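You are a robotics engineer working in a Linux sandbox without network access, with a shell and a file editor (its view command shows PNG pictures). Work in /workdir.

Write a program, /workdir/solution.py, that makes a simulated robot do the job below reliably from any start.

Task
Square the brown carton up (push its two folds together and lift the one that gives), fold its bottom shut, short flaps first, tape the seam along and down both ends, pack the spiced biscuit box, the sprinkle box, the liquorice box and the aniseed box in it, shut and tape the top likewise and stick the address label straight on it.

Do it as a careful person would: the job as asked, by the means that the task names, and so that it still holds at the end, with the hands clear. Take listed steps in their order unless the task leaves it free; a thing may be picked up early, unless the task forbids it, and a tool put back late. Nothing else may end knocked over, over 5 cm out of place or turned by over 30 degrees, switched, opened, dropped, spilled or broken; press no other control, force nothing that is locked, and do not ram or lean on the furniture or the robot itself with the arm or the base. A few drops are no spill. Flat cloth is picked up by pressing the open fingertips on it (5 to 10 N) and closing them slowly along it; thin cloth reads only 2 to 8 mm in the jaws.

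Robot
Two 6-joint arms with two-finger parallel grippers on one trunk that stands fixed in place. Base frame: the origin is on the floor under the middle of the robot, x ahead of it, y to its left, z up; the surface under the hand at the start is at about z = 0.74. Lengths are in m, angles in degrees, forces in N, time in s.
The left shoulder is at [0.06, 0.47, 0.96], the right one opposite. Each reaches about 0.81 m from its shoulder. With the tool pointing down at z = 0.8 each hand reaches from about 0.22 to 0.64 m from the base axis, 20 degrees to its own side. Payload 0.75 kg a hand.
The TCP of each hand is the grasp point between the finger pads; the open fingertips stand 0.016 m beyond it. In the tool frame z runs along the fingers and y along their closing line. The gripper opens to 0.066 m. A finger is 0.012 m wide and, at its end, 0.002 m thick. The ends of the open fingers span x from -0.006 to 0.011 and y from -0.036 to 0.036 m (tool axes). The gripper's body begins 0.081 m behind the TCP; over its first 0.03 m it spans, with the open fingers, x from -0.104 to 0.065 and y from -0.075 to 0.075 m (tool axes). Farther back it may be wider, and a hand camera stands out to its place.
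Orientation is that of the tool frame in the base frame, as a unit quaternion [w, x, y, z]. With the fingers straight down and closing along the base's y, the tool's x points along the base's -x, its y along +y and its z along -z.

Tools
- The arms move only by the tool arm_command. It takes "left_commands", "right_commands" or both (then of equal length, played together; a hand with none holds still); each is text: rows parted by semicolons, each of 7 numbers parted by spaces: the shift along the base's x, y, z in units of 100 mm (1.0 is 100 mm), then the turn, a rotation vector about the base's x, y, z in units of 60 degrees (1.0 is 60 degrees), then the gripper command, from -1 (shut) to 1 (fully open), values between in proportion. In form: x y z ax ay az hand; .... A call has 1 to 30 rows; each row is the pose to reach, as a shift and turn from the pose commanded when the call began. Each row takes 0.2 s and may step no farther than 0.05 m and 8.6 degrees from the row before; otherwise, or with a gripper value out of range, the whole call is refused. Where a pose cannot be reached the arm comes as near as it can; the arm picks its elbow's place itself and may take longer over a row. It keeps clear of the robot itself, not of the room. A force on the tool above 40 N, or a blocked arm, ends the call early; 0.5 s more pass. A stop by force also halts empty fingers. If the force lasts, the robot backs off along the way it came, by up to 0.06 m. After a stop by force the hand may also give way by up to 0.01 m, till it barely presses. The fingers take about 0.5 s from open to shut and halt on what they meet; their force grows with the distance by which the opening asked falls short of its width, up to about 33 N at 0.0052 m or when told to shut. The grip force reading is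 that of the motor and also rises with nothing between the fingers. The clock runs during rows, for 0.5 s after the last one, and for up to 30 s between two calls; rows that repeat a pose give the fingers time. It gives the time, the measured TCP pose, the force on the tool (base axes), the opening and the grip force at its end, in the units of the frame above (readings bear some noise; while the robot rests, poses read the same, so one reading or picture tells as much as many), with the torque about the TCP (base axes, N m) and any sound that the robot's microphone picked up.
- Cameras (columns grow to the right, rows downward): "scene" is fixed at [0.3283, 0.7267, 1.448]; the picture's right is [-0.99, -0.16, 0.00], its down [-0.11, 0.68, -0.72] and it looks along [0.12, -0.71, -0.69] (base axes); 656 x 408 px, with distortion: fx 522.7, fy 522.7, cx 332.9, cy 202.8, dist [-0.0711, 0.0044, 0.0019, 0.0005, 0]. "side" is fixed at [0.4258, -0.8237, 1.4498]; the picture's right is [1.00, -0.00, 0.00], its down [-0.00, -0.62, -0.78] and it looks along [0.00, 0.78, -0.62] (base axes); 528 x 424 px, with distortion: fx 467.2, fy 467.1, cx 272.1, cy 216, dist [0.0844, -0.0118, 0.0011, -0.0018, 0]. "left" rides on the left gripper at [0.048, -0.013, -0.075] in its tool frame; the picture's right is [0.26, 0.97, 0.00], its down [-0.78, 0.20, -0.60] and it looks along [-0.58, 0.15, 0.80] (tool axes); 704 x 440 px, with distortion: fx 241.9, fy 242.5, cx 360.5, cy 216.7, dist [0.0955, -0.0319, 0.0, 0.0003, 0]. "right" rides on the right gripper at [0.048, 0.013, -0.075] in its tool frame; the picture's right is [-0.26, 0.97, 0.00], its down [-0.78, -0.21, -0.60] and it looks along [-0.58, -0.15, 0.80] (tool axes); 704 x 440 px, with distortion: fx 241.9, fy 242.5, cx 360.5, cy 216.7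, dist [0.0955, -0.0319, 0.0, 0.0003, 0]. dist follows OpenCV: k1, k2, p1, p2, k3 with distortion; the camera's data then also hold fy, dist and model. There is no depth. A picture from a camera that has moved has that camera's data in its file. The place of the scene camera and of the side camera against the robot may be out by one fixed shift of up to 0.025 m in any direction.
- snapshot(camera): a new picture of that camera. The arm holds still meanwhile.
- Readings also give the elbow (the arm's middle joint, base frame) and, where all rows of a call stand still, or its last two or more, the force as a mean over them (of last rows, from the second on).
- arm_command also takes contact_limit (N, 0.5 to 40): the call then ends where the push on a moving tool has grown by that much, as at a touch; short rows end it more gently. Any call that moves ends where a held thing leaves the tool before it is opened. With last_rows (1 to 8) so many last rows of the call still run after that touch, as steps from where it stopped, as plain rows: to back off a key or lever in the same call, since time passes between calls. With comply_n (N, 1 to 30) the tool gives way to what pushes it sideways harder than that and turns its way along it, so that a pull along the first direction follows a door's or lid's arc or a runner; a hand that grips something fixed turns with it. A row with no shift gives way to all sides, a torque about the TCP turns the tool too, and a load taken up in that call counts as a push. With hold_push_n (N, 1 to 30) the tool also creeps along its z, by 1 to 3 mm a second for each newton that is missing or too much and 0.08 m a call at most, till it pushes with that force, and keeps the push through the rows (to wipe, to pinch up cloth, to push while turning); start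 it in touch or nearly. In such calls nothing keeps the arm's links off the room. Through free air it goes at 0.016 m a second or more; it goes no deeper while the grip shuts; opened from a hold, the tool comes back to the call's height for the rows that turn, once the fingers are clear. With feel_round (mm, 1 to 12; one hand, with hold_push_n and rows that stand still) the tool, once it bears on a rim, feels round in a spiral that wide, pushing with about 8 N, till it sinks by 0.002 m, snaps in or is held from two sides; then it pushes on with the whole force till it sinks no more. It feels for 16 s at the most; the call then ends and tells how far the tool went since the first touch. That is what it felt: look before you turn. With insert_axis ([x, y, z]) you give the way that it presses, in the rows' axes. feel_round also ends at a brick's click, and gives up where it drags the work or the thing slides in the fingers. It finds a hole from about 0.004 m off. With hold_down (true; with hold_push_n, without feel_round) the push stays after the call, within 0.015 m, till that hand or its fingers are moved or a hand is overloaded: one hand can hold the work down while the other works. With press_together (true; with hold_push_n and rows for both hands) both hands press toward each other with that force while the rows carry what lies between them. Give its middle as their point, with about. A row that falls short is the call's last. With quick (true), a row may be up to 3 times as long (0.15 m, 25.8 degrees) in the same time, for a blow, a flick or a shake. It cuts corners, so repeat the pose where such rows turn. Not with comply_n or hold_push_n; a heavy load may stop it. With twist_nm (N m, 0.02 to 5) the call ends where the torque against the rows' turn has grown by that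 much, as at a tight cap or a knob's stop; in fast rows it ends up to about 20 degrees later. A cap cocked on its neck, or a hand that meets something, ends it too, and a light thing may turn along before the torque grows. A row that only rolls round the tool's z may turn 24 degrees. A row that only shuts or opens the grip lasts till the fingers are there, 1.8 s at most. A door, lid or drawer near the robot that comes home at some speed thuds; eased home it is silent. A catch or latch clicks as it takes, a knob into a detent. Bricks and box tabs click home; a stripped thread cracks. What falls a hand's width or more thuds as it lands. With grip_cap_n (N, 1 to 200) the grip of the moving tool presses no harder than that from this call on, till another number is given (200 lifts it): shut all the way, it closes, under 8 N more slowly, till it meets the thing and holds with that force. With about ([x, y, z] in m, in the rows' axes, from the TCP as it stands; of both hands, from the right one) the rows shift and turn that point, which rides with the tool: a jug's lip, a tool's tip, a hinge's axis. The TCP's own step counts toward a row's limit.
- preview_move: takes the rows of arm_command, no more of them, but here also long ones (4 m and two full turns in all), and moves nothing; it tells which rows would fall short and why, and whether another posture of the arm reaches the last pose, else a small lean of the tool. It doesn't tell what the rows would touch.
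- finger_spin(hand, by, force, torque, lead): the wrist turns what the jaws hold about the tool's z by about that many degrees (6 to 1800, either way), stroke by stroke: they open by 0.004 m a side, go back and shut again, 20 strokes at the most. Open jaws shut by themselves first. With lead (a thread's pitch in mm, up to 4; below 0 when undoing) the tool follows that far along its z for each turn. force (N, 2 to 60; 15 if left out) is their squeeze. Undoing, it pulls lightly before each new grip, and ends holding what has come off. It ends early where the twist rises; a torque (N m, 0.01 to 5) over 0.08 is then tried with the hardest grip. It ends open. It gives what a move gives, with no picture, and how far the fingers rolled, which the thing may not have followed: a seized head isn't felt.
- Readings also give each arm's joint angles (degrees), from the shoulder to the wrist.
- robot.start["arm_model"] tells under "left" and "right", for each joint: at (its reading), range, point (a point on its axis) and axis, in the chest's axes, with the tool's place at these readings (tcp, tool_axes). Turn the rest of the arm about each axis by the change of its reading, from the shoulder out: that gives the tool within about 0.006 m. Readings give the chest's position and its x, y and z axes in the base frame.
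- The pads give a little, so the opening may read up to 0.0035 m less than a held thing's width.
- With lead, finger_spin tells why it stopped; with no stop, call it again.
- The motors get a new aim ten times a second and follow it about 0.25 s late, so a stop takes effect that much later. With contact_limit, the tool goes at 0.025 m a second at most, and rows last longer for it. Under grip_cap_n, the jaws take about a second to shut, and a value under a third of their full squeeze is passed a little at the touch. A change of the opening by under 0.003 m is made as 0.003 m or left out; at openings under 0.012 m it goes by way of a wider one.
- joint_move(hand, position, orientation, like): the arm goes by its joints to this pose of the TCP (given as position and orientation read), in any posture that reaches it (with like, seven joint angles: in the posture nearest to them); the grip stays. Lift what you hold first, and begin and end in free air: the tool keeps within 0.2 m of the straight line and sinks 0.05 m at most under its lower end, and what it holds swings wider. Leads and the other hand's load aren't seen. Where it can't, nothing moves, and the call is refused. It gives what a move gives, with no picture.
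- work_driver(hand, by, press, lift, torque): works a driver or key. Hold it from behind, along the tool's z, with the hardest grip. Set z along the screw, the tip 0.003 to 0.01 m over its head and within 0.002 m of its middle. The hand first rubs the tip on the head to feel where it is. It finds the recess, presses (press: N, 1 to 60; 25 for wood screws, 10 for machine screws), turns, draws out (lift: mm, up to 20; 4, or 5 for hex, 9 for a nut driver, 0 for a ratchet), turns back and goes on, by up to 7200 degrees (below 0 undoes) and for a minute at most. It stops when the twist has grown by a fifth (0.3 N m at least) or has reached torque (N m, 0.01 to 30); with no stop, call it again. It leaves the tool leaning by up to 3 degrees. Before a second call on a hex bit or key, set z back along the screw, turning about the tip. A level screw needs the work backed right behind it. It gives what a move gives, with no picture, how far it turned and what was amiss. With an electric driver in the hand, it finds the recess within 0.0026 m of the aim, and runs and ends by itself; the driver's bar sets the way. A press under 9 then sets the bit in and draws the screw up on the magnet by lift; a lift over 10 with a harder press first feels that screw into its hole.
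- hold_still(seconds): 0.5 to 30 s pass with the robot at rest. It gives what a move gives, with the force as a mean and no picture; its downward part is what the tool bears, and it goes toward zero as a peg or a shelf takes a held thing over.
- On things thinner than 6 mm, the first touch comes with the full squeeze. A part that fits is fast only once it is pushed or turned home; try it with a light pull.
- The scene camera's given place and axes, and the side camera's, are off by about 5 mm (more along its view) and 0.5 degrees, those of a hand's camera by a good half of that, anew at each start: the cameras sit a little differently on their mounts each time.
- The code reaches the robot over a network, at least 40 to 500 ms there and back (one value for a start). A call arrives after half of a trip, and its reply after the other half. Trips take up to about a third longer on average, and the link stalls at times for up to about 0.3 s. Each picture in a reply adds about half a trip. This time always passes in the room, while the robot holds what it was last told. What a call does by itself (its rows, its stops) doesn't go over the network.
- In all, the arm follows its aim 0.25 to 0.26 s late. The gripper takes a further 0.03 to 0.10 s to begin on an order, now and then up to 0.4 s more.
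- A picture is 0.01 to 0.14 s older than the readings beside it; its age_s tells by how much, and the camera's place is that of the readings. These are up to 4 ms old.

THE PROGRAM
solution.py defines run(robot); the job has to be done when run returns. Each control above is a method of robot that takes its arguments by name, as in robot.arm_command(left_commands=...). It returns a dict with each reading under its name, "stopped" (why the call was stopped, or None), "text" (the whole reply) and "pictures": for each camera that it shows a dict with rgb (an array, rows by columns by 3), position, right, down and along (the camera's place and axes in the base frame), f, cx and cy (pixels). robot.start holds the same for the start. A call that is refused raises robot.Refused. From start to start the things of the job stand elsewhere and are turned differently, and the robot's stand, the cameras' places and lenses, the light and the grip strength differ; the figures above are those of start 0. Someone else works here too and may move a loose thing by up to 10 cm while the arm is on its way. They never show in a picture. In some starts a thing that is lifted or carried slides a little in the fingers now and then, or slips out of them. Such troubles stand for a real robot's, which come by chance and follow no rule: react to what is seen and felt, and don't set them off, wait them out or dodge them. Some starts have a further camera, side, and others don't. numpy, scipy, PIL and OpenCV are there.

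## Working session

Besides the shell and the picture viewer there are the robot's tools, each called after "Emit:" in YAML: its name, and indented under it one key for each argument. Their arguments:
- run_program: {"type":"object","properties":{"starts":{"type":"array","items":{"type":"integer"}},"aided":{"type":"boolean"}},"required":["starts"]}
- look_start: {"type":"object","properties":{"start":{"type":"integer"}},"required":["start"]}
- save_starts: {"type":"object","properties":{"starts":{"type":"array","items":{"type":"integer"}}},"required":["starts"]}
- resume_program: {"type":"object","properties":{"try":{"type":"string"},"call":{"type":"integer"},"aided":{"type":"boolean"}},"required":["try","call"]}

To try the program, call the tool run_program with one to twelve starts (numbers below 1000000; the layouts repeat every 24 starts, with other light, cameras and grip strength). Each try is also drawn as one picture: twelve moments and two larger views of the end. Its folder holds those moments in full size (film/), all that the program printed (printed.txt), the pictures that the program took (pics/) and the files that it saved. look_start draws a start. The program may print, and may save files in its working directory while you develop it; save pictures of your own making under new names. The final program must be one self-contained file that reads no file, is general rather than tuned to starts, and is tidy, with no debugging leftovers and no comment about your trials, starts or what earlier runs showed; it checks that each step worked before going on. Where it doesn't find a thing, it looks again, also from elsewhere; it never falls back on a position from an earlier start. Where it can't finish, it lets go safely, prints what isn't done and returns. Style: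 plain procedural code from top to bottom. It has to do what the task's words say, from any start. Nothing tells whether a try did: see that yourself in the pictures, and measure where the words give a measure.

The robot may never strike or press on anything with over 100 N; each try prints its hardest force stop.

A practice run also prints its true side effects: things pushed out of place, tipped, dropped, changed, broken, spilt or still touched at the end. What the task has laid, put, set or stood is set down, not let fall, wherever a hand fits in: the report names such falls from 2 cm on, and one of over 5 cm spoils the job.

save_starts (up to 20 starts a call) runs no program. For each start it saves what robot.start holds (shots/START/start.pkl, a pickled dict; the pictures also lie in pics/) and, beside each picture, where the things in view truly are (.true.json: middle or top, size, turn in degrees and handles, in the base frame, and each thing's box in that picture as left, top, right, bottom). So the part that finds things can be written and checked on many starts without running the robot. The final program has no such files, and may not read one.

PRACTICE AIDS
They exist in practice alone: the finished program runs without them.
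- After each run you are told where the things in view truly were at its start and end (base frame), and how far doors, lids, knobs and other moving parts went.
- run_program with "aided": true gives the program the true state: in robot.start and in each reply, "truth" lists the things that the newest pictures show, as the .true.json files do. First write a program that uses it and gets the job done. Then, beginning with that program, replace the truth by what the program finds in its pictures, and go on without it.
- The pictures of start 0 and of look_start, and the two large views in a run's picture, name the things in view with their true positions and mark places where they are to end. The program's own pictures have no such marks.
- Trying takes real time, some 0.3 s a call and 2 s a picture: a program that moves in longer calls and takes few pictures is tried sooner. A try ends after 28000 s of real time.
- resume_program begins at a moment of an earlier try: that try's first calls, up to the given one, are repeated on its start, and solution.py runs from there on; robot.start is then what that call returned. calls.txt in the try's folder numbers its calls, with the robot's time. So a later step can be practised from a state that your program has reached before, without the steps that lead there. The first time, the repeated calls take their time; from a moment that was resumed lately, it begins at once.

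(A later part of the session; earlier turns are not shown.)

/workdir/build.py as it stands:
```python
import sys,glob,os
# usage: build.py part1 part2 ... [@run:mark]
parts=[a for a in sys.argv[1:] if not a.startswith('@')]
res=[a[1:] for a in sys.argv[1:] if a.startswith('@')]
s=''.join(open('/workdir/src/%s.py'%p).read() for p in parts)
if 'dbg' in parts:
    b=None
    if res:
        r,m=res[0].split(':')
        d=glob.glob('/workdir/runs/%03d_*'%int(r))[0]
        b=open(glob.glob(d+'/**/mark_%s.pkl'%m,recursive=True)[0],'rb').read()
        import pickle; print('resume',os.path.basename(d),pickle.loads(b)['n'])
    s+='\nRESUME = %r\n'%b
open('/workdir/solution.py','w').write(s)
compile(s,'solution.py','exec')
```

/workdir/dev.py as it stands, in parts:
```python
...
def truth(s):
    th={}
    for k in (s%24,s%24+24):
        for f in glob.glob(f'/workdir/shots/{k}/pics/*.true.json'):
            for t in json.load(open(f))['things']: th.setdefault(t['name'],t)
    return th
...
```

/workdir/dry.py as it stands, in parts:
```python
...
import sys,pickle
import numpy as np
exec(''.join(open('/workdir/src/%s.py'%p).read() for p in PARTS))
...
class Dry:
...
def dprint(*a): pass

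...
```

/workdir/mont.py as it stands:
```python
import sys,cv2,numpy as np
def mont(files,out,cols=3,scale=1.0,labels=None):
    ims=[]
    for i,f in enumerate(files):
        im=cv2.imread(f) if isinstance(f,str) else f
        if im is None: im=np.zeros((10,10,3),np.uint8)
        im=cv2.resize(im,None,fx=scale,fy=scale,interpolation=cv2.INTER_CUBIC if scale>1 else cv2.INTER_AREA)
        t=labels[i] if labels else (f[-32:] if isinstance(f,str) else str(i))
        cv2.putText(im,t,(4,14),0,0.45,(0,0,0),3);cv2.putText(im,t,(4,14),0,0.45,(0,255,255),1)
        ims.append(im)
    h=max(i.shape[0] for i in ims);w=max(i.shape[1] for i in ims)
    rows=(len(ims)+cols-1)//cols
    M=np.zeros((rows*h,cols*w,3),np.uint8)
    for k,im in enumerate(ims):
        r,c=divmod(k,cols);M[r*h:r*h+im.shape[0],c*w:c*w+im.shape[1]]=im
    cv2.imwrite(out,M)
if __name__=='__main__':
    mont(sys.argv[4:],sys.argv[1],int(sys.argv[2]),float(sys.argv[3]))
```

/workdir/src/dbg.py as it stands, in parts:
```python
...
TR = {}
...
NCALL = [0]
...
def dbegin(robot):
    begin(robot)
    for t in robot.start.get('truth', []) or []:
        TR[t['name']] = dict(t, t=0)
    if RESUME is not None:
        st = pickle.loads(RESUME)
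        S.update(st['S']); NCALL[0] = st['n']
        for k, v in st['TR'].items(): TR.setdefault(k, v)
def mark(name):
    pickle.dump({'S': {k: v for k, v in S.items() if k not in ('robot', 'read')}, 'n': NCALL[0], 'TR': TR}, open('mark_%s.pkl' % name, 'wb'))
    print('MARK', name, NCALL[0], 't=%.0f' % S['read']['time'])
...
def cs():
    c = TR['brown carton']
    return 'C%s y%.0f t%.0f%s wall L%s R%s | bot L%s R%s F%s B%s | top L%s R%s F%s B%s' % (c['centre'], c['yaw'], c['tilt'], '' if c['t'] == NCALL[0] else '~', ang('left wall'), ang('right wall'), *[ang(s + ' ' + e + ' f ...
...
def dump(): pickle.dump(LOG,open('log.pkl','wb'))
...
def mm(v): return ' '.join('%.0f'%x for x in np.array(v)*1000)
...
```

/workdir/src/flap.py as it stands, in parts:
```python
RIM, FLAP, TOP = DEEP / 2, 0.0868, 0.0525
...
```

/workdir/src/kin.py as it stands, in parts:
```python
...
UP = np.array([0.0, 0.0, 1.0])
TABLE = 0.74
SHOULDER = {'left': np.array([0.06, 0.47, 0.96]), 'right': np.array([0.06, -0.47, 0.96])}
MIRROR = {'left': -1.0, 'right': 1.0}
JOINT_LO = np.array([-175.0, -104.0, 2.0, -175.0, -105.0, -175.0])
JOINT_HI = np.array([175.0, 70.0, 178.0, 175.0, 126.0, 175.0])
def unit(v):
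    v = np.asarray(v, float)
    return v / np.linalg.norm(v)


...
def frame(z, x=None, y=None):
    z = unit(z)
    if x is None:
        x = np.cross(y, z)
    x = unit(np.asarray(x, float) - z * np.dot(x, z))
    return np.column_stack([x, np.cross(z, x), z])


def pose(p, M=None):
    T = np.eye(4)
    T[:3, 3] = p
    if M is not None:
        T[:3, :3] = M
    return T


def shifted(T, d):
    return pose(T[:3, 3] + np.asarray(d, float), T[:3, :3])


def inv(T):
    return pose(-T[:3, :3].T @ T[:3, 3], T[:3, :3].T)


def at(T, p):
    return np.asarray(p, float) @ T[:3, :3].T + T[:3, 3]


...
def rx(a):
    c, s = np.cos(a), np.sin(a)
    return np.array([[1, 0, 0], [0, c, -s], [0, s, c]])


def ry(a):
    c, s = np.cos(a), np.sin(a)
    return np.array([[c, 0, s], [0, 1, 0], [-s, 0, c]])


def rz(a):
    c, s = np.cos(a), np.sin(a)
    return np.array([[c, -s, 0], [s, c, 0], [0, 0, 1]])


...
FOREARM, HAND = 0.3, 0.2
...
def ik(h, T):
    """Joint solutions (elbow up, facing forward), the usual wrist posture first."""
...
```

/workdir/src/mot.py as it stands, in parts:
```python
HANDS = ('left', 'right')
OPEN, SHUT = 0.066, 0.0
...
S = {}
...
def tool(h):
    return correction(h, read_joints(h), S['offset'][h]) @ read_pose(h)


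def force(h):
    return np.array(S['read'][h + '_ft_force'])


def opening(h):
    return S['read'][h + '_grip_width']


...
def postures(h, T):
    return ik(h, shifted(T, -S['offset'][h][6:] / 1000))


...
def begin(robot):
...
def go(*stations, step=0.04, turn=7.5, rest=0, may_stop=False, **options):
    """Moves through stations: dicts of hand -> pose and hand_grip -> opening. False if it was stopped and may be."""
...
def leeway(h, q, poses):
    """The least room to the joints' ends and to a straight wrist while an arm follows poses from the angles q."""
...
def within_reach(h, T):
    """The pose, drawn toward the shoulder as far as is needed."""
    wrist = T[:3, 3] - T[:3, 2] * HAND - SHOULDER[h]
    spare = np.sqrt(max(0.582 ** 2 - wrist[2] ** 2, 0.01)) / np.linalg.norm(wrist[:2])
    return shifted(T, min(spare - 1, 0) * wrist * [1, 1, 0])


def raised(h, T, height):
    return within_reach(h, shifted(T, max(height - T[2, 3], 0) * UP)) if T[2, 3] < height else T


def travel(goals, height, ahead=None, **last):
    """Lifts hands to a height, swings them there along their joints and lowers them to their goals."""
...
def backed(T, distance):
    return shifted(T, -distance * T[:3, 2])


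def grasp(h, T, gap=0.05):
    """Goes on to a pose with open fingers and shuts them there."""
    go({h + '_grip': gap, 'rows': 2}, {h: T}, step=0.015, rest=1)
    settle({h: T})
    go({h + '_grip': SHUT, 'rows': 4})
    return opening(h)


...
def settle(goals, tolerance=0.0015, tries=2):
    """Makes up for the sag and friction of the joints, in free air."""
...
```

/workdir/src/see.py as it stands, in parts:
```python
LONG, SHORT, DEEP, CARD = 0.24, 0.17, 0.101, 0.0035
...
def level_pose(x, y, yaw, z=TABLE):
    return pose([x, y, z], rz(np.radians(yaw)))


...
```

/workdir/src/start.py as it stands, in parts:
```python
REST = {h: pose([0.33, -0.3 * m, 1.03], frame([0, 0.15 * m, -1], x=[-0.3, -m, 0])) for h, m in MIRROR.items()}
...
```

View /workdir/runs/085_start18/film.png

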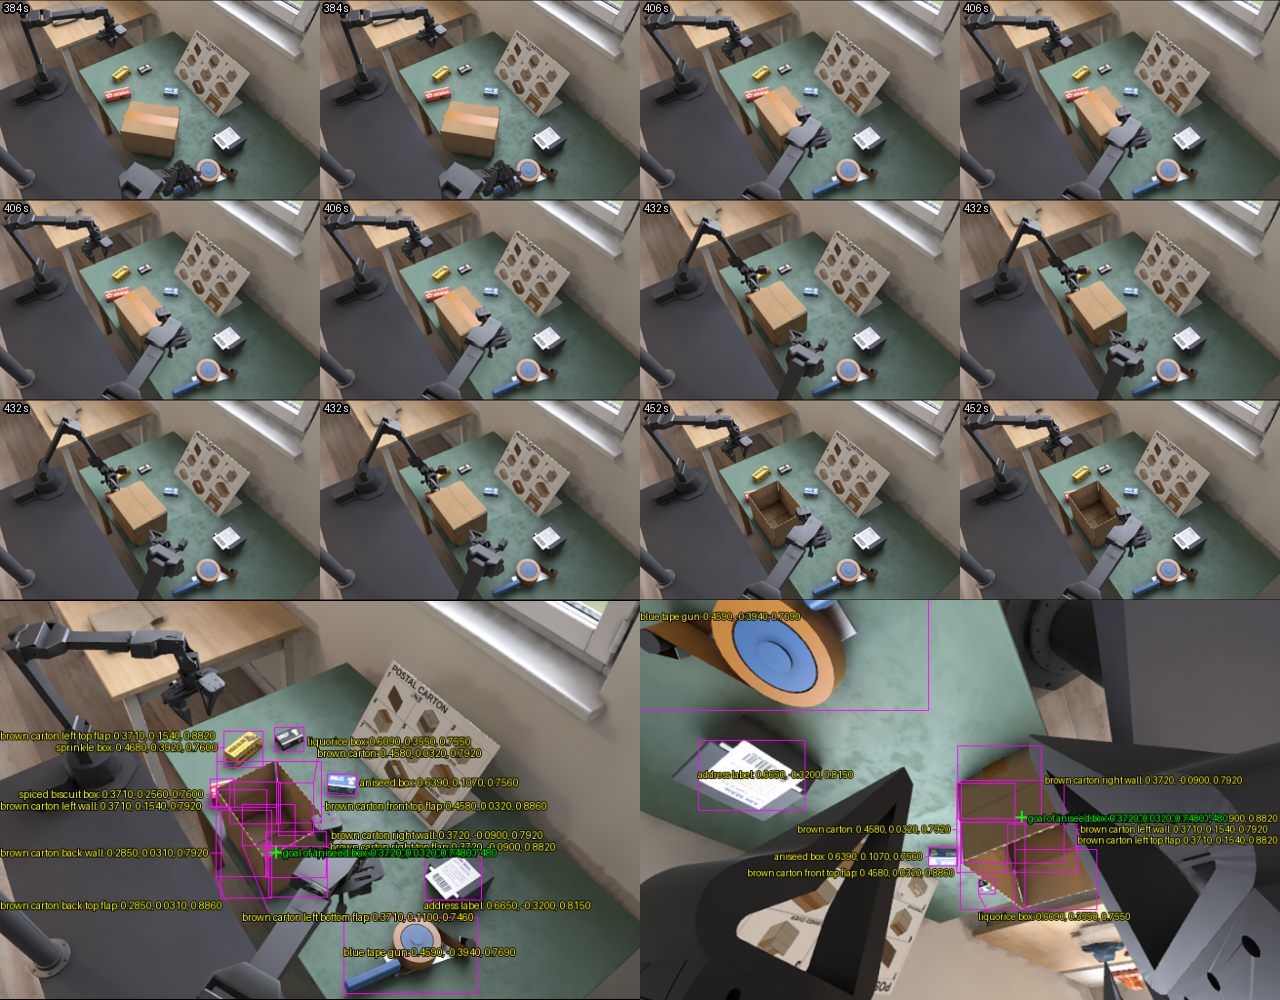

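```bash
cd /workdir; cat > t4.py <<'EOF'
from dev import *
B=['spiced biscuit box','sprinkle box','liquorice box','aniseed box']
def T_(c,yaw,flip,lean,roll):
    M=rz(np.radians(yaw+flip))@rx(np.radians(roll))@ry(np.radians(lean))@frame(-UP,x=[1,0,0])
    return pose([c[0],c[1],0.772],M)
def ok(h,T):
    w=T[:3,3]-T[:3,2]*HAND-SHOULDER[h]
    return np.linalg.norm(w)<0.59 and any(min((q-JOINT_LO).min(),(JOINT_HI-q).min(),abs(q[4]))>6 for q in ik(h,T))
for s in range(24):
    th=truth(s);o=[]
    for b in B:
        if b not in th: o.append('?');continue
        t=th[b];c=t['centre']
        r=[]
        for h in ('left','right'):
            best=None
            for cost,lean,roll in sorted((abs(l)+3*abs(r),l,r) for l in range(-10,56,5) for r in (-20,-10,0,10,20)):
                if any(ok(h,T_(c,t['yaw'],f,lean,roll)) for f in (0,180)): best=(lean,roll);break
            r.append(best)
        o.append('%3.0f %4.0f %4.0f %-8s'%(c[0]*1000,c[1]*1000,t['yaw'],('' if r[0]==(0,0) else '%s|%s'%tuple('-' if x is None else '%d,%d'%x for x in r))))
    print(s,' '.join(o))
print(truth(18)[B[0]]); print(truth(18)['address label'])
print([k for k in truth(18)])
EOF
python3 t4.py
```

```text
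0 395  128  179          260  277 -170          460  296  -80          536   37  128 20,0|-  
1 308  314  -50          504  273 -170          554  166  -30          280  123   32         
2 401  118   16          431  268  179          598  -80 -176 -|35,0   613  228 -121 0,-10|- 
3 321  332  136          588  234 -176          504  333   80          418  187   37         
4 279  335   45          412  250   66          548  125   92 -5,0|-   567  337 -142         
5 276  294 -112          422  207   96          418  416   61          536  168  174         
6 506  245 -179          309  271   72          542  146  156          576  388   -8         
7 430  342  -55          399  182  -74          640  105  -92 -|-      625  239   71 0,-10|- 
8 254  337  173          400  193   94          532  165   99          564  299  118         
9 409  431  -92          404  282  164          595  325   17          593  -20   51 -|40,0  
10 282  305  -71          386  375  -77          621  199  -86 30,0|-   569  295   80         
11 388  316    8          542  435  -15          653  115 -112 -|-      574  249    3         
12 284  355 -101          309  180  111          524  142  -66          502    4  -58 20,0|0,-20
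13 239  242 -103          375  140  -68          385  295   22          539  220   34         
14 307  262 -134          384  405  147          488  270  -97          583  103 -134 0,-20|- 
15 343  317   86          541  359  -97          639  -77  131 -|-      596   95  -77 35,0|-  
16 319  356  107          485  371  137          636  464   47          625  261 -112 0,-10|- 
17 634  261  125 -10,0|-  310  336  -88          403  325   63          653   92 -172 -|-     
18 371  256  163          468  392   17          609  355    0          637  107  -41 35,0|-  
19 373  236   71          585  264  -99          498  144  -94          606  133 -164 30,0|-  
20 302  122  -84          522  244  131          451  105 -174          645  -85 -157 -|45,0  
21 248  309   88          342  218  107          471  274  111          523  135   73         
22 254  381   89          440  242 -178          594  269 -152          532  417 -171         
23 316   98  169          349  218   91          579   62   67 -|-      458  170  147         
{'name': 'spiced biscuit box', 'centre': [0.371, 0.256, 0.76], 'size': [0.14, 0.055, 0.04], 'yaw': 163.0, 'tilt': 0, 'foot_top_z': [0.74, 0.78], 'box': [244, 261, 345, 342]}
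{'name': 'address label', 'centre': [0.665, -0.32, 0.815], 'size': [0.076, 0.114, 0.0], 'yaw': -90.0, 'tilt': 0, 'foot_top_z': [0.814, 0.816]}
['brown carton', 'spiced biscuit box', 'brown carton inside', 'sprinkle box', 'liquorice box', 'aniseed box', 'address label', 'brown carton front bottom flap', 'brown carton back bottom flap', 'brown carton left bottom flap', 'brown carton right bottom flap', 'brown carton back wall', 'brown carton left wall', 'brown carton right wall', 'brown carton left top flap', 'brown carton front top flap']
```

```bash
cd /workdir; cat > t4.py <<'EOF'
from dev import *
import itertools
B=['spiced biscuit box','sprinkle box','liquorice box','aniseed box']
def ok(h,T):
    w=T[:3,3]-T[:3,2]*HAND-SHOULDER[h]
    return np.linalg.norm(w)<0.597 and any(min((q-JOINT_LO).min(),(JOINT_HI-q).min(),abs(q[4]))>5 for q in ik(h,T))
D=np.linspace(0,0.05,11)
F=np.array([[(x,s*0.033,0.016-d) for d in D for x in (-0.003-0.4*d,0.008+0.27*d)] for s in (1,-1)])
def cand(size):
    out=[]
    for flip,lean,roll,skew,off in itertools.product((0,180),range(0,51,5),range(-20,21,5),range(-30,31,5),(0,1)):
        M=rz(np.radians(flip+skew))@rx(np.radians(roll))@ry(np.radians(lean))@frame(-UP,x=[1,0,0])
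        P=F@M.T
        low=P[...,2].min();tips=P[:,:2].mean(1)
        z=max(0.004-low,size[2]-0.022-tips[:,2].max())
        depth=size[2]-(z+tips[:,2].max())
        P=P+[0,0,z]
        ins=[p[p[:,2]<size[2]+0.002] for p in P]
        if min(len(i) for i in ins)<2: continue
        ins.sort(key=lambda i:i[:,1].mean())
        a,b=ins[0][:,1].max(),ins[1][:,1].min()
        gap=(b-a-size[1])/2
        xs=[i[:,0].mean() for i in ins]
        room=size[0]/2-0.012-abs(xs[0]-xs[1])/2
        if gap<0.003 or depth<0.008 or room<0: continue
        x=-np.mean(xs)+off*room*(1 if flip==0 else -1)
        out.append((lean/5+abs(roll)/2+abs(skew)/2.5+off*2,pose([x,-(a+b)/2,z],M),(lean,roll,skew,off,round(gap*1000),round(depth*1000))))
    return sorted(out,key=lambda c:c[0])
C={}
for s in range(24):
    th=truth(s)
    for b in B:
        t=th[b];c=t['centre']
        if b not in C: C[b]=cand(t['size'])
        Bx=pose([c[0],c[1],TABLE],rz(np.radians(t['yaw'])))
        r=[next((k[2] for k in C[b] if ok(h,Bx@k[1])),None) for h in ('left','right')]
        if r[0] is None or any(r[0][:4]): print(s,b[:7],c[:2],t['yaw'],r)
EOF
time python3 t4.py
```

```text
0 aniseed [0.536, 0.037] 128.0 [(10, 0, 0, 1, 11, 22), None]
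2 liquori [0.598, -0.08] -176.0 [None, (25, 0, 0, 1, 8, 22)]
2 aniseed [0.613, 0.228] -121.0 [(0, 5, 0, 0, 10, 22), None]
4 liquori [0.548, 0.125] 92.0 [(5, 0, 0, 0, 8, 22), None]
7 liquori [0.64, 0.105] -92.0 [None, None]
7 aniseed [0.625, 0.239] 71.0 [(0, -10, 0, 0, 9, 17), None]
9 aniseed [0.593, -0.02] 51.0 [None, (30, 0, 0, 1, 11, 22)]
10 liquori [0.621, 0.199] -86.0 [(5, -5, 0, 1, 7, 20), None]
11 liquori [0.653, 0.115] -112.0 [None, None]
12 aniseed [0.502, 0.004] -58.0 [(10, 0, 0, 1, 11, 22), (10, 15, 0, 0, 8, 10)]
14 aniseed [0.583, 0.103] -134.0 [(0, 15, 0, 0, 8, 11), None]
15 liquori [0.639, -0.077] 131.0 [None, None]
15 aniseed [0.596, 0.095] -77.0 [(25, 0, 0, 1, 11, 22), None]
16 aniseed [0.625, 0.261] -112.0 [(0, 5, 0, 0, 10, 22), None]
17 spiced  [0.634, 0.261] 125.0 [(0, 0, 0, 1, 6, 22), None]
17 aniseed [0.653, 0.092] -172.0 [(30, 15, 0, 1, 8, 8), None]
18 aniseed [0.637, 0.107] -41.0 [(25, 0, 0, 1, 11, 22), None]
19 aniseed [0.606, 0.133] -164.0 [(20, 0, 0, 1, 11, 22), None]
20 aniseed [0.645, -0.085] -157.0 [None, (30, 0, 0, 1, 11, 22)]
23 liquori [0.579, 0.062] 67.0 [None, None]
real	0m2.065s
user	0m2.218s
sys	0m0.044s
```

```bash
cd /workdir; cat > src/pack.py <<'EOF'


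BOXES = {'spiced biscuit box': np.array([0.14, 0.055, 0.04]), 'sprinkle box': np.array([0.11, 0.055, 0.04]),
         'liquorice box': np.array([0.075, 0.05, 0.03]), 'aniseed box': np.array([0.08, 0.045, 0.032])}
SLOTS = dict(zip(BOXES, ((0.013, 0.0), (-0.013, 0.0), (0.021, 0.04), (-0.022, 0.04))))
GENTLE = 11


def lattice(xs, ys, zs, n=4):
    return np.array(list(itertools.product(*[np.linspace(*r, n) for r in (xs, ys, zs)])))


def hand_points(gap):
    """Points on a hand's fingers, rail, cameras and wrist, in the tool frame."""
    fingers = [(x, s * (gap / 2 + y), 0.016 - d) for d in np.linspace(0, 0.085, 8) for s in (1, -1)
               for x in (-0.003 - 0.4 * min(d, 0.05), 0.008 + 0.27 * d) for y in (0, 0.002 + 0.4 * min(d, 0.06))]
    return np.vstack([fingers, lattice((-0.025, 0.025), (-0.075, 0.075), (-0.095, -0.075), 5),
                      lattice((0.03, 0.063), (-0.025, 0.025), (-0.1, -0.072), 3),
                      lattice((-0.12, -0.05), (-0.022, 0.022), (-0.14, -0.095), 3),
                      lattice((-0.033, 0.033), (-0.033, 0.033), (-0.22, -0.1), 4)])


def distance_to(solid, points):
    """How far points lie outside a cuboid, given by the pose of its base's middle and its size."""
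    B, size = solid
    return (np.abs(at(inv(B), points) - [0, 0, size[2] / 2]) - np.array(size) / 2).max(-1)


def can_follow(h, poses, least=6):
    return (max(np.linalg.norm(T[:3, 3] - T[:3, 2] * HAND - SHOULDER[h]) for T in poses) < 0.595
            and any(leeway(h, q, poses) > least for q in postures(h, poses[0])))


def box_holds(size):
    """Ways to hold a box across its width, the plainest first: the hand in the box's frame, and a roll allowed at the grasp."""
    holds = []
    for lean, roll, along in itertools.product(range(0, 51, 5), (0, -10, 10), (0, size[0] / 2 - 0.018)):
        M = ry(np.radians(lean)) @ frame(-UP, x=[1, 0, 0])
        tip = np.array([along - 0.008 * np.tan(np.radians(lean)), 0, max(size[2] - 0.024, 0.011)])
        holds.append((lean / 5 + abs(roll) / 2 + 5 * (along > 0), pose(tip - M @ [0.003, 0, 0.016], M), roll))
    return [hold[1:] for hold in sorted(holds, key=lambda hold: hold[0])]


def on_box(B, size, hold, roll):
    middle = [0, 0, size[2] / 2]
    return B @ pose(middle, rx(np.radians(roll))) @ inv(pose(middle)) @ hold


def ways_to_pick(B, size, others):
    """Each hand, box pose and hold with which a box can be taken from among other things."""
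    far = max(B[0, 3] + 0.07, 0.65)
    for hold, roll in box_holds(size):
        for h, F in itertools.product(HANDS, (B, B @ pose([0, 0, 0], rz(np.pi)))):
            T = on_box(F, size, hold, roll)
            points = at(T, hand_points(OPEN))
            if (points[:, 0].max() < far and all(distance_to(o, points).min() > 0.004 for o in [DECK, *others])
                    and can_follow(h, [backed(T, 0.05), T, shifted(T, 0.02 * UP)])):
                yield h, F, hold, roll


def way_in(h, E, name, hold):
    """A hand's poses that bring a box down between the flaps to its slot, or None if there is no room."""
    size, (edge, level) = BOXES[name], SLOTS[name]
    side = np.sign(edge)
    M = ry(np.radians(-19 * side)) @ rz(np.radians(-90 * MIRROR[h]))
    low = ry(np.radians(-19 * side)) @ [-side * size[1] / 2, 0, 0]
    floor = -RIM + CARD + level
    for y in (0.04, 0.03, 0.02, 0.05):
        T = pose(np.array([edge, y, floor]) - low, M) @ hold
        inside = at(T, hand_points(size[1] + 0.008))
        inside = inside[inside[:, 2] < RIM + FLAP + 0.005]
        if -0.032 < y - size[0] / 2 and y + size[0] / 2 < 0.113 and np.all(np.abs(inside[:, :2]) < [SHORT / 2, LONG / 2 - 0.008]):
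            up = RIM + FLAP - floor
            way = [E @ shifted(T, d) for d in ([-0.025 * side, 0, up + 0.015], [-0.025 * side, 0, up - 0.02], [0, 0, up - 0.055], [0, 0, 0.02], [0, 0, 0.001])]
            if can_follow(h, way):
                return way
    return None


def pick_box(h, B, size, hold, roll):
    """Takes a box gently and lifts it. False if it isn't in the fingers."""
    T = on_box(B, size, hold, roll)
    go({h: backed(T, 0.045)}, step=0.02, rest=1)
    settle({h: backed(T, 0.045)})
    if go({h: T}, step=0.01, rest=1, may_stop=True):
        go({h + '_grip': SHUT, 'rows': 3}, grip_cap_n=GENTLE, rest=3)
        dprint('gripped %.1f %.1f' % (opening(h) * 1000, S['read'][h + '_finger_force']))
        if abs(opening(h) - size[1]) < 0.005 and go({h: raised(h, T, T[2, 3] + 0.07)}, step=0.012, may_stop=True):
            return abs(opening(h) - size[1]) < 0.005
    return False


def let_go_of_box(h, size):
    go({h + '_grip': min(size[1] + 0.011, OPEN), 'rows': 3}, {h: backed(S['aim'][h], 0.03)}, step=0.008, grip_cap_n=200)


def put_in(h, way, size):
    travel({h: way[0]}, way[0][2, 3], {h: way})
    settle({h: way[0]}, 0.002)
    go(*[{h: T} for T in way[1:-1]], step=0.015, rest=1)
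    dprint('low')
    go({h: way[-1]}, step=0.007, rest=1)
    dprint('down')
    let_go_of_box(h, size)
    go({h: shifted(way[2], 0.01 * UP)}, {h: way[1]}, {h: way[0]}, step=0.02)


def put_down(h, B, size, hold):
    T = B @ hold
    travel({h: shifted(T, 0.03 * UP)}, T[2, 3] + 0.07, {h: [T]})
    go({h: T}, step=0.008, rest=1)
    let_go_of_box(h, size)
    go({h: backed(T, 0.06)})


def swing_round(B, size):
    """Pushes on one end of a box that lies too far off until it points at the nearer shoulder."""
    h = min(HANDS, key=lambda h: np.linalg.norm(B[:3, 3] - SHOULDER[h]))
    out = unit((B[:3, 3] - SHOULDER[h]) * [1, 1, 0])
    F = B if B[:3, 0] @ out > 0 else B @ pose([0, 0, 0], rz(np.pi))
    turn = np.arctan2(F[:3, 1] @ out, F[:3, 0] @ out)
    lever = size[0] / 2 - 0.008
    pivot = pose([-(size[0] ** 2 + size[1] ** 2) / 14 / lever, 0, 0])
    M = frame(out - UP, x=-UP)

    def touching(angle, gap):
        tip = at(F @ pivot @ pose([0, 0, 0], rz(angle)) @ inv(pivot), [lever, -np.sign(turn) * (size[1] / 2 + gap), 0.016])
        return within_reach(h, pose(tip - M @ [-0.003, 0, 0.016], M))

    way = [touching(a, 0.002) for a in np.linspace(0, turn - np.sign(turn) * min(0.3, abs(turn) / 2), 7)]
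    start = touching(0, 0.018)
    travel({h: backed(start, 0.05)}, 0.98, {h: way}, **{h + '_grip': SHUT})
    go({h: start}, step=0.015, rest=1)
    settle({h: start})
    go(*[{h: T} for T in way], step=0.006, rest=1)
    go({h: backed(way[-1], 0.06)}, step=0.02)
EOF
sed -i 's/^import numpy as np$/import itertools\n\nimport numpy as np/' src/kin.py
python3 - <<'EOF'
import re
s=open('/workdir/src/pack.py').read()
s=s.replace("GENTLE = 11\n","GENTLE = 11\nDECK = (pose([-0.35, 0, 0]), (1.02, 2.0, 0.86))\n")
open('/workdir/src/pack.py','w').write(s)
EOF
cat > t4.py <<'EOF'
PARTS='kin cam mot see start sq stand flap turn tape pack'.split()
exec(open('dry.py').read())
from dev import truth
import time
R=Dry();begin(R)
for X0 in (0.37,0.42):
  E=level_pose(X0,0.03,0,TABLE+TOP)
  for n in BOXES:
    for h in HANDS: print(X0,n,h,[(round(np.degrees(np.arcsin(-hd[0,2]))),round(hd[0,3]*1000)) for hd,r in box_holds(BOXES[n]) if r==0 and way_in(h,E,n,hd)])
E=level_pose(0.37,0.03,0,TABLE+TOP)
for s in range(24):
    th=truth(s);o=[];t0=time.time()
    P={n:level_pose(*th[n]['centre'][:2],th[n]['yaw']) for n in BOXES}
    for k,n in enumerate(BOXES):
        others=[(P[m],BOXES[m]) for m in list(BOXES)[k+1:]]
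        W=list(ways_to_pick(P[n],BOXES[n],others))
        d=next((w for w in W if way_in(w[0],E,n,w[2])),None)
        f=lambda w:'%s%d,%d,%d'%(w[0][0],round(np.degrees(np.arcsin(-w[2][0,2]))),w[2][0,3]*1000,w[3])
        o.append(f(d) if d else 'STAGE '+f(W[0]) if W else 'NUDGE')
    print(s,o,'%.1f'%(time.time()-t0))
EOF
python3 t4.py
```

```text
0.37 spiced biscuit box left [(0, -3), (5, -2)]
0.37 spiced biscuit box right [(0, 49), (25, 0), (5, 50), (30, 1), (10, 50), (15, 51), (20, 52)]
0.37 sprinkle box left [(0, -3), (5, -2), (10, -2)]
0.37 sprinkle box right [(30, 1), (35, 1), (25, 37), (30, 38)]
0.37 liquorice box left [(0, -3), (5, -2), (10, -2), (0, 16), (5, 17)]
0.37 liquorice box right [(10, 18)]
0.37 aniseed box left [(0, -3), (5, -2), (10, -2), (15, -1), (0, 19), (5, 20)]
0.37 aniseed box right []
0.42 spiced biscuit box left [(0, -3), (5, -2)]
0.42 spiced biscuit box right [(25, 0), (30, 1), (10, 50), (15, 51), (20, 52)]
0.42 sprinkle box left []
0.42 sprinkle box right []
0.42 liquorice box left [(0, -3), (5, -2), (10, -2), (0, 16), (5, 17)]
0.42 liquorice box right []
0.42 aniseed box left [(15, -1)]
0.42 aniseed box right []
0 ['l0,-3,0', 'l0,-3,0', 'l0,-3,0', 'STAGE l20,0,0'] 0.8
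1 ['l0,-3,0', 'l0,-3,0', 'l5,17,0', 'l0,-3,0'] 0.8
2 ['l0,-3,0', 'l0,-3,0', 'STAGE r35,1,0', 'l0,-3,-10'] 0.8
3 ['l0,-3,0', 'l0,-3,0', 'l0,-3,0', 'l0,-3,0'] 0.9
4 ['l0,-3,0', 'l0,-3,0', 'l10,-1,0', 'l0,-3,0'] 0.8
5 ['l0,-3,0', 'l0,-3,0', 'l0,-3,0', 'l0,-3,0'] 0.9
6 ['l0,-3,0', 'l0,-3,0', 'l10,-1,0', 'STAGE l25,0,0'] 0.8
7 ['l0,-3,0', 'l0,-3,0', 'NUDGE', 'l0,-3,-10'] 0.7
8 ['l0,-3,0', 'l0,-3,0', 'l0,-3,0', 'l0,-3,0'] 0.8
9 ['l0,-3,0', 'l0,-3,0', 'l0,-3,0', 'STAGE r40,1,0'] 0.8
10 ['l0,-3,0', 'l0,-3,0', 'l5,-2,-10', 'l0,-3,0'] 0.9
11 ['l0,-3,0', 'l10,-1,0', 'NUDGE', 'l0,-3,0'] 0.7
12 ['l0,-3,0', 'l0,-3,0', 'l0,-3,0', 'STAGE l20,0,0'] 1.0
13 ['l0,-3,-10', 'l0,-3,0', 'l0,-3,0', 'l0,-3,0'] 0.9
14 ['l0,-3,0', 'l0,-3,0', 'l0,-3,0', 'NUDGE'] 0.8
15 ['l0,-3,0', 'l0,-3,0', 'NUDGE', 'STAGE l35,1,0'] 0.7
16 ['l0,-3,0', 'l0,-3,0', 'l0,-3,0', 'l0,-3,-10'] 0.7
17 ['l5,-2,-10', 'l0,-3,0', 'l0,-3,0', 'NUDGE'] 0.7
18 ['l0,-3,0', 'l0,-3,0', 'l0,-3,0', 'STAGE l35,1,0'] 0.8
19 ['l0,-3,0', 'l0,-3,-10', 'l0,-3,0', 'STAGE l30,0,0'] 0.7
20 ['l0,-3,0', 'l0,-3,0', 'l0,-3,0', 'STAGE r45,1,0'] 0.8
21 ['l0,-3,0', 'l0,-3,0', 'l0,-3,0', 'l0,-3,0'] 0.9
22 ['l0,-3,0', 'l0,-3,0', 'l0,-3,0', 'l0,-3,0'] 0.7
23 ['l0,-3,0', 'l0,-3,0', 'NUDGE', 'l0,-3,0'] 0.8
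```

```bash
cd /workdir; python3 - <<'EOF'
s=open('src/pack.py').read()
a=s.index("    size, (edge, level) = BOXES[name], SLOTS[name]");b=s.index("def pick_box")
s=s[:a]+'''    size, (edge, level) = BOXES[name], SLOTS[name]
    roll, M = ry(np.radians(-19 * np.sign(edge))), rz(np.radians(-90 * MIRROR[h]))
    low = roll @ [-np.sign(edge) * size[1] / 2, 0, 0]
    for y in (0.04, 0.03, 0.02, 0.01):
        T = pose(np.array([edge, y, level + CARD - RIM]) - low, roll @ M) @ hold
        inside = at(T, hand_points(size[1] + 0.008))
        inside = inside[inside[:, 2] < RIM + FLAP + 0.005]
        if y - size[0] / 2 > -0.032 and np.all(np.abs(inside[:, :2]) < [SHORT / 2, LONG / 2 - 0.008]):
            way = [pose([0, y, RIM + FLAP + z], M) @ hold for z in (0.015, -0.02)]
            way = [E @ A for A in way + [shifted(T, z * UP) for z in (0.115 - level, 0.02, 0.001)]]
            if can_follow(h, way):
                return way
    return None


'''+s[b:]
open('src/pack.py','w').write(s)
EOF
python3 t4.py | head -24
```

```text
0.37 spiced biscuit box left [(0, -3), (5, -2)]
0.37 spiced biscuit box right [(25, 0), (30, 1), (10, 50), (15, 51), (20, 52)]
0.37 sprinkle box left [(0, -3), (5, -2), (10, -2)]
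0.37 sprinkle box right [(20, 0), (25, 0), (30, 1), (10, 35), (15, 36), (20, 37), (25, 37)]
0.37 liquorice box left [(0, -3), (5, -2), (10, -2), (0, 16), (5, 17), (10, 18)]
0.37 liquorice box right [(10, 18)]
0.37 aniseed box left [(0, -3), (5, -2), (10, -2), (15, -1), (0, 19), (5, 20), (10, 20)]
0.37 aniseed box right [(15, -1), (10, 20), (15, 21)]
0.42 spiced biscuit box left [(0, -3), (5, -2)]
0.42 spiced biscuit box right [(20, 52)]
0.42 sprinkle box left [(0, -3), (5, -2), (10, -2)]
0.42 sprinkle box right [(30, 1), (20, 37), (25, 37)]
0.42 liquorice box left [(0, -3), (5, -2), (10, -2), (0, 16), (5, 17), (10, 18)]
0.42 liquorice box right []
0.42 aniseed box left [(0, -3), (5, -2), (10, -2), (15, -1), (0, 19), (5, 20), (10, 20)]
0.42 aniseed box right []
0 ['l0,-3,0', 'l0,-3,0', 'l0,-3,0', 'l10,20,-10'] 0.7
1 ['l0,-3,0', 'l0,-3,0', 'l5,17,0', 'l0,-3,0'] 0.8
2 ['l0,-3,0', 'l0,-3,0', 'STAGE r35,1,0', 'l0,-3,-10'] 0.8
3 ['l0,-3,0', 'l0,-3,0', 'l0,-3,0', 'l0,-3,0'] 0.9
4 ['l0,-3,0', 'l0,-3,0', 'l10,-1,0', 'l0,-3,0'] 0.7
5 ['l0,-3,0', 'l0,-3,0', 'l0,-3,0', 'l0,-3,0'] 0.9
6 ['l0,-3,0', 'l0,-3,0', 'l10,-1,0', 'STAGE l25,0,0'] 0.7
7 ['l0,-3,0', 'l0,-3,0', 'NUDGE', 'l0,-3,-10'] 0.6
```

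```bash
cd /workdir; python3 - <<'EOF'
s=open('src/pack.py').read()
s=s.replace('''    roll, M = ry(np.radians(-19 * np.sign(edge))), rz(np.radians(-90 * MIRROR[h]))
    low = roll @ [-np.sign(edge) * size[1] / 2, 0, 0]
    for y in (0.04, 0.03, 0.02, 0.01):
        T = pose(np.array([edge, y, level + CARD - RIM]) - low, roll @ M) @ hold
''','''    side, M = np.sign(edge), rz(np.radians(-90 * MIRROR[h]))
    for tilt, y in itertools.product((19, 23, 27), (0.04, 0.03, 0.02, 0.01)):
        roll = ry(np.radians(-tilt * side))
        T = pose(np.array([edge, y, level + CARD - RIM]) + roll @ [side * size[1] / 2, 0, 0], roll @ M) @ hold
''').replace("[SHORT / 2, LONG / 2 - 0.008]","[SHORT / 2 - 0.004, LONG / 2 - 0.008]").replace("(0.021, 0.04), (-0.022, 0.04)","(0.019, 0.04), (-0.02, 0.04)")
open('src/pack.py','w').write(s)
EOF
python3 t4.py | grep -v "\['l0,-3,0', 'l0,-3,0', 'l0,-3,0', 'l0,-3,0'\]"
```

```text
0.37 spiced biscuit box left [(0, -3), (5, -2)]
0.37 spiced biscuit box right [(25, 0), (30, 1), (10, 50), (15, 51), (20, 52)]
0.37 sprinkle box left [(0, -3), (5, -2), (10, -2)]
0.37 sprinkle box right [(20, 0), (25, 0), (30, 1), (10, 35), (15, 36), (20, 37), (25, 37)]
0.37 liquorice box left [(0, -3), (5, -2), (10, -2), (15, -1), (20, 0), (0, 16), (25, 0), (5, 17), (10, 18)]
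0.37 liquorice box right [(15, -1), (20, 0), (25, 0), (30, 1), (10, 18), (35, 1), (15, 19), (40, 1), (20, 19), (25, 20), (30, 20), (35, 21)]
0.37 aniseed box left [(0, -3), (5, -2), (10, -2), (15, -1), (20, 0), (0, 19), (25, 0), (5, 20), (10, 20)]
0.37 aniseed box right [(15, -1), (20, 0), (25, 0), (30, 1), (10, 20), (35, 1), (15, 21), (20, 22), (25, 22), (30, 23)]
0.42 spiced biscuit box left [(0, -3), (5, -2)]
0.42 spiced biscuit box right [(20, 52)]
0.42 sprinkle box left [(0, -3), (5, -2), (10, -2)]
0.42 sprinkle box right [(20, 37), (25, 37)]
0.42 liquorice box left [(0, -3), (5, -2), (10, -2), (15, -1), (20, 0), (0, 16), (25, 0), (5, 17), (10, 18)]
0.42 liquorice box right [(25, 0), (30, 1), (35, 1), (40, 1), (20, 19), (25, 20), (30, 20), (35, 21)]
0.42 aniseed box left [(0, -3), (5, -2), (10, -2), (15, -1), (20, 0), (0, 19), (25, 0), (5, 20), (10, 20)]
0.42 aniseed box right [(25, 0), (30, 1), (35, 1), (20, 22), (25, 22), (30, 23)]
0 ['l0,-3,0', 'l0,-3,0', 'l0,-3,0', 'l20,0,0'] 0.8
1 ['l0,-3,0', 'l0,-3,0', 'l15,0,0', 'l0,-3,0'] 0.8
2 ['l0,-3,0', 'l0,-3,0', 'r35,1,0', 'l0,-3,-10'] 0.7
4 ['l0,-3,0', 'l0,-3,0', 'l10,-1,0', 'l0,-3,0'] 0.7
6 ['l0,-3,0', 'l0,-3,0', 'l10,-1,0', 'l25,0,0'] 0.7
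7 ['l0,-3,0', 'l0,-3,0', 'NUDGE', 'l0,-3,-10'] 0.6
9 ['l0,-3,0', 'l0,-3,0', 'l0,-3,0', 'r30,22,0'] 0.7
10 ['l0,-3,0', 'l0,-3,0', 'l5,-2,-10', 'l0,-3,0'] 0.7
11 ['l0,-3,0', 'l10,-1,0', 'NUDGE', 'l0,-3,0'] 0.6
12 ['l0,-3,0', 'l0,-3,0', 'l0,-3,0', 'l20,0,0'] 0.9
13 ['l0,-3,-10', 'l0,-3,0', 'l0,-3,0', 'l0,-3,0'] 0.8
14 ['l0,-3,0', 'l0,-3,0', 'l0,-3,0', 'NUDGE'] 0.8
15 ['l0,-3,0', 'l0,-3,0', 'NUDGE', 'l20,0,-10'] 0.7
16 ['l0,-3,0', 'l0,-3,0', 'l0,-3,0', 'l0,-3,-10'] 0.7
17 ['l5,-2,-10', 'l0,-3,0', 'l0,-3,0', 'NUDGE'] 0.7
18 ['l0,-3,0', 'l0,-3,0', 'l0,-3,0', 'STAGE l35,1,0'] 0.8
19 ['l0,-3,0', 'l0,-3,-10', 'l0,-3,0', 'l25,0,10'] 0.7
20 ['l0,-3,0', 'l0,-3,0', 'l0,-3,0', 'r30,22,-10'] 0.9
23 ['l0,-3,0', 'l0,-3,0', 'NUDGE', 'l0,-3,0'] 0.8
```

```bash
cd /workdir; cat >> src/dbg.py <<'EOF'
def lowE():
    c=TR['brown carton'];return level_pose(*c['centre'][:2],c['yaw']+90,TABLE+TOP)@pose([-0.0868,0,0])
def trueB(n): t=TR[n];return level_pose(*t['centre'][:2],t['yaw'])
def bs(n):
    t=TR[n];return '%s %s y%.0f t%.0f%s'%(n[:6],mm(at(inv(lowE()),t['centre'])+[0,0,TOP]),t['yaw'],t['tilt'],'' if t['t']==NCALL[0] else '~')
KEEP=[]
_look=look
def look(c):
    v=_look(c);KEEP.append(dict({k:x for k,x in v.items()},TR=dict(TR),n=NCALL[0],tag=S.get('tag'),held=S.get('held'),true_tool=tool(c) if c in HANDS else None));return v
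def keep(): pickle.dump(KEEP,open('views.pkl','wb'))
EOF
cat > src/e3.py <<'EOF'
def run(robot):
    global dprint
    dbegin(robot)
    names=list(BOXES)
    for k,n in enumerate(names):
        dprint=lambda s:print(s,bs(n),force(h).round(),mm(lowE()[:2,3]))
        for attempt in range(2):
            E=lowE();size=BOXES[n];B=trueB(n)
            others=[(trueB(m),BOXES[m]) for m in names[k+1:]]+[(shifted(E,-TOP*UP),(0.18,0.25,0.19))]
            W=list(ways_to_pick(B,size,others))
            d=next((w for w in W if way_in(w[0],E,n,w[2])),None)
            h,F,hold,roll=d or W[0]
            T=on_box(F,size,hold,roll)
            travel({h:backed(T,0.09)},1.0,{h:[T]},**{h+'_grip':OPEN});S['tag']=n;look(h)
            print(pick_box(h,F,size,hold,roll));dprint('lifted');look(h)
            if d:
                put_in(h,way_in(h,E,n,hold),size);dprint('out');look(h)
                break
            put_down(h,level_pose(0.45,0.3,np.degrees(np.arctan2(F[1,0],F[0,0]))),size,hold);dprint('staged')
    travel(REST,1.05);mark('packed');print(*[bs(n) for n in names],cs());keep()
EOF
python3 build.py kin cam mot see dbg start sq stand flap turn tape pack e3 @85:turned
```

```text
resume 085_start18 197
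```

Emit:
resume_program:
  try: "085_start18"
  call: 197
  aided: true

```text
start 18: the program ran to its end; ended at 620 s after 80 calls; force stops 0; side effects: none; picture: runs/086_start18/film.png
truly, at the start (base frame, m): brown carton middle [0.45, 0.035, 0.742], turned -90.0 degrees; spiced biscuit box middle [0.371, 0.256, 0.76], turned 163.0 degrees; brown carton inside top [0.405, 0.035, 0.828], turned -90.0 degrees; sprinkle box middle [0.468, 0.392, 0.76], turned 17.0 degrees; liquorice box middle [0.609, 0.355, 0.755], turned 0.0 degrees; aniseed box middle [0.637, 0.107, 0.756], turned -41.0 degrees; address label middle [0.665, -0.32, 0.815], turned -90.0 degrees; brown carton front bottom flap middle [0.356, 0.035, 0.742], turned to 0.0 degrees (shut 90.0, open 0.0); brown carton back bottom flap middle [0.356, -0.135, 0.752], turned to 0.0 degrees (shut 90.0, open 0.0); brown carton left bottom flap middle [0.36, 0.07, 0.749], turned to 0.0 degrees (shut 90.0, open 0.0); brown carton right bottom flap middle [0.36, -0.17, 0.745], turned to -0.0 degrees (shut 90.0, open 0.0); brown carton back wall middle [0.45, -0.135, 0.752], turned to 178.0 degrees (shut 90.0, open 0.0); brown carton left wall middle [0.45, 0.07, 0.749], turned to 2.0 degrees (shut 90.0, open 0.0); brown carton right wall middle [0.45, -0.17, 0.745], turned to 2.0 degrees (shut 90.0, open 0.0); brown carton left top flap middle [0.54, 0.07, 0.749], turned to 0.0 degrees (shut 90.0, open 0.0); brown carton front top flap middle [0.544, 0.035, 0.742], turned to 0.0 degrees (shut 90.0, open 0.0)
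truly, at the end (base frame, m): brown carton middle [0.466, 0.03, 0.792], turned -91.0 degrees; spiced biscuit box middle [0.42, 0.07, 0.767], turned 90.0 degrees; brown carton inside top [0.379, 0.031, 0.748], turned -91.0 degrees; sprinkle box middle [0.334, 0.073, 0.767], turned 91.0 degrees; liquorice box middle [0.421, 0.075, 0.802], turned 92.0 degrees; aniseed box middle [0.339, 0.075, 0.803], turned 89.0 degrees; address label middle [0.665, -0.32, 0.815], turned -90.0 degrees; brown carton left top flap middle [0.381, 0.153, 0.882], turned to -0.0 degrees (shut 90.0, open 0.0); brown carton right top flap middle [0.377, -0.091, 0.882], turned to 0.0 degrees (shut 90.0, open 0.0); brown carton left wall middle [0.381, 0.153, 0.792], turned to 89.8 degrees (shut 90.0, open 0.0); brown carton back top flap middle [0.292, 0.032, 0.886], turned to -0.2 degrees (shut 90.0, open 0.0); blue tape gun middle [0.459, -0.394, 0.769], turned -10.0 degrees; brown carton right wall middle [0.377, -0.091, 0.792], turned to 89.8 degrees (shut 90.0, open 0.0); brown carton front top flap middle [0.465, 0.03, 0.886], turned to 1.0 degrees (shut 90.0, open 0.0); brown carton left bottom flap middle [0.38, 0.109, 0.746], turned to 89.8 degrees (shut 90.0, open 0.0); brown carton back wall middle [0.292, 0.032, 0.792], turned to 90.2 degrees (shut 90.0, open 0.0)
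truly, parts that move: brown carton front bottom flap turns from 90 (shut) to 0 (open) degrees: 0 at the start, 0 to 90.2 on the way, 90.1 at the end; brown carton back bottom flap turns from 90 (shut) to 0 (open) degrees: 0 at the start, 0 to 90.3 on the way, 90.1 at the end; brown carton left bottom flap turns from 90 (shut) to 0 (open) degrees: 0 at the start, 0 to 90 on the way, 89.8 at the end; brown carton right bottom flap turns from 90 (shut) to 0 (open) degrees: -0 at the start, -0 to 90 on the way, 89.9 at the end; brown carton back wall turns from 90 (shut) to 0 (open) degrees: 178 at the start, 90.2 to 178 on the way, 90.2 at the end; brown carton left wall turns from 90 (shut) to 0 (open) degrees: 2 at the start, 2 to 89.8 on the way, 89.8 at the end; brown carton right wall turns from 90 (shut) to 0 (open) degrees: 2 at the start, 2 to 89.8 on the way, 89.8 at the end; brown carton left top flap turns from 90 (shut) to 0 (open) degrees: 0 at the start, 0 to 0 on the way, -0 at the end
gripped 53.6 9.0 spiced -0 225 20 y163 t0 [0. 0. 4.] 371 32
True
lifted spiced -3 227 87 y163 t0 [-0. -0. -5.] 371 32
low spiced 33 41 53 y90 t19 [ 1. -1.  0.] 371 32
down spiced 32 41 36 y90 t19 [ 0. -1.  1.] 371 32
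out spiced 34 41 27 y91 t0 [-2.  2. -3.] 371 32
gripped 54.4 9.1 sprink 97 360 20 y17 t0 [ 2. -1.  6.] 371 32
True
lifted sprink 92 363 84 y17 t0 [-1. -1. -4.] 371 32
low sprink -32 42 52 y90 t19 [-0. -0. -0.] 371 32
down sprink -34 41 43 y90 t20 [-6.  5. 14.] 371 32
out sprink -46 41 27 y91 t0 [ 0.  1. -3.] 379 32
gripped 49.3 9.4 liquor 224 328 15 y0 t0 [-2.  1.  1.] 379 32
True
lifted liquor 224 330 78 y0 t1 [ 1.  0. -4.] 379 32
low liquor 37 44 101 y89 t19 [ 0. -2.  1.] 379 32
down liquor 37 44 83 y89 t19 [0. 0. 1.] 379 32
out liquor 41 44 62 y92 t0 [-4.  5. -2.] 379 32
gripped 44.3 9.1 anisee 258 79 16 y-42 t0 [-4.  3.  2.] 379 32
True
lifted anisee 254 80 73 y-42 t1 [-1.  1. -5.] 379 32
staged anisee 64 270 16 y-42 t0 [ 3. -2. -3.] 379 32
gripped 44.3 8.9 anisee 63 270 16 y-42 t0 [2. 0. 5.] 379 32
True
lifted anisee 61 270 82 y-42 t0 [ 0. -0. -3.] 379 32
low anisee -38 43 90 y89 t19 [ 1. -1.  2.] 379 32
down anisee -37 42 70 y89 t19 [ 2. -2.  2.] 379 32
out anisee -41 43 63 y89 t0 [-1.  0. -3.] 379 32
MARK packed 277 t=620
spiced 40 39 27 y90 t0 sprink -46 41 27 y91 t0 liquor 41 44 62 y92 t0 anisee -41 43 63 y89 t0 C[0.466, 0.03, 0.792] y-91 t90 wall L90 R90 | bot L90 R90~ F90~ B90~ | top L-0.0 R0.0 F1.0 B-0.2
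```

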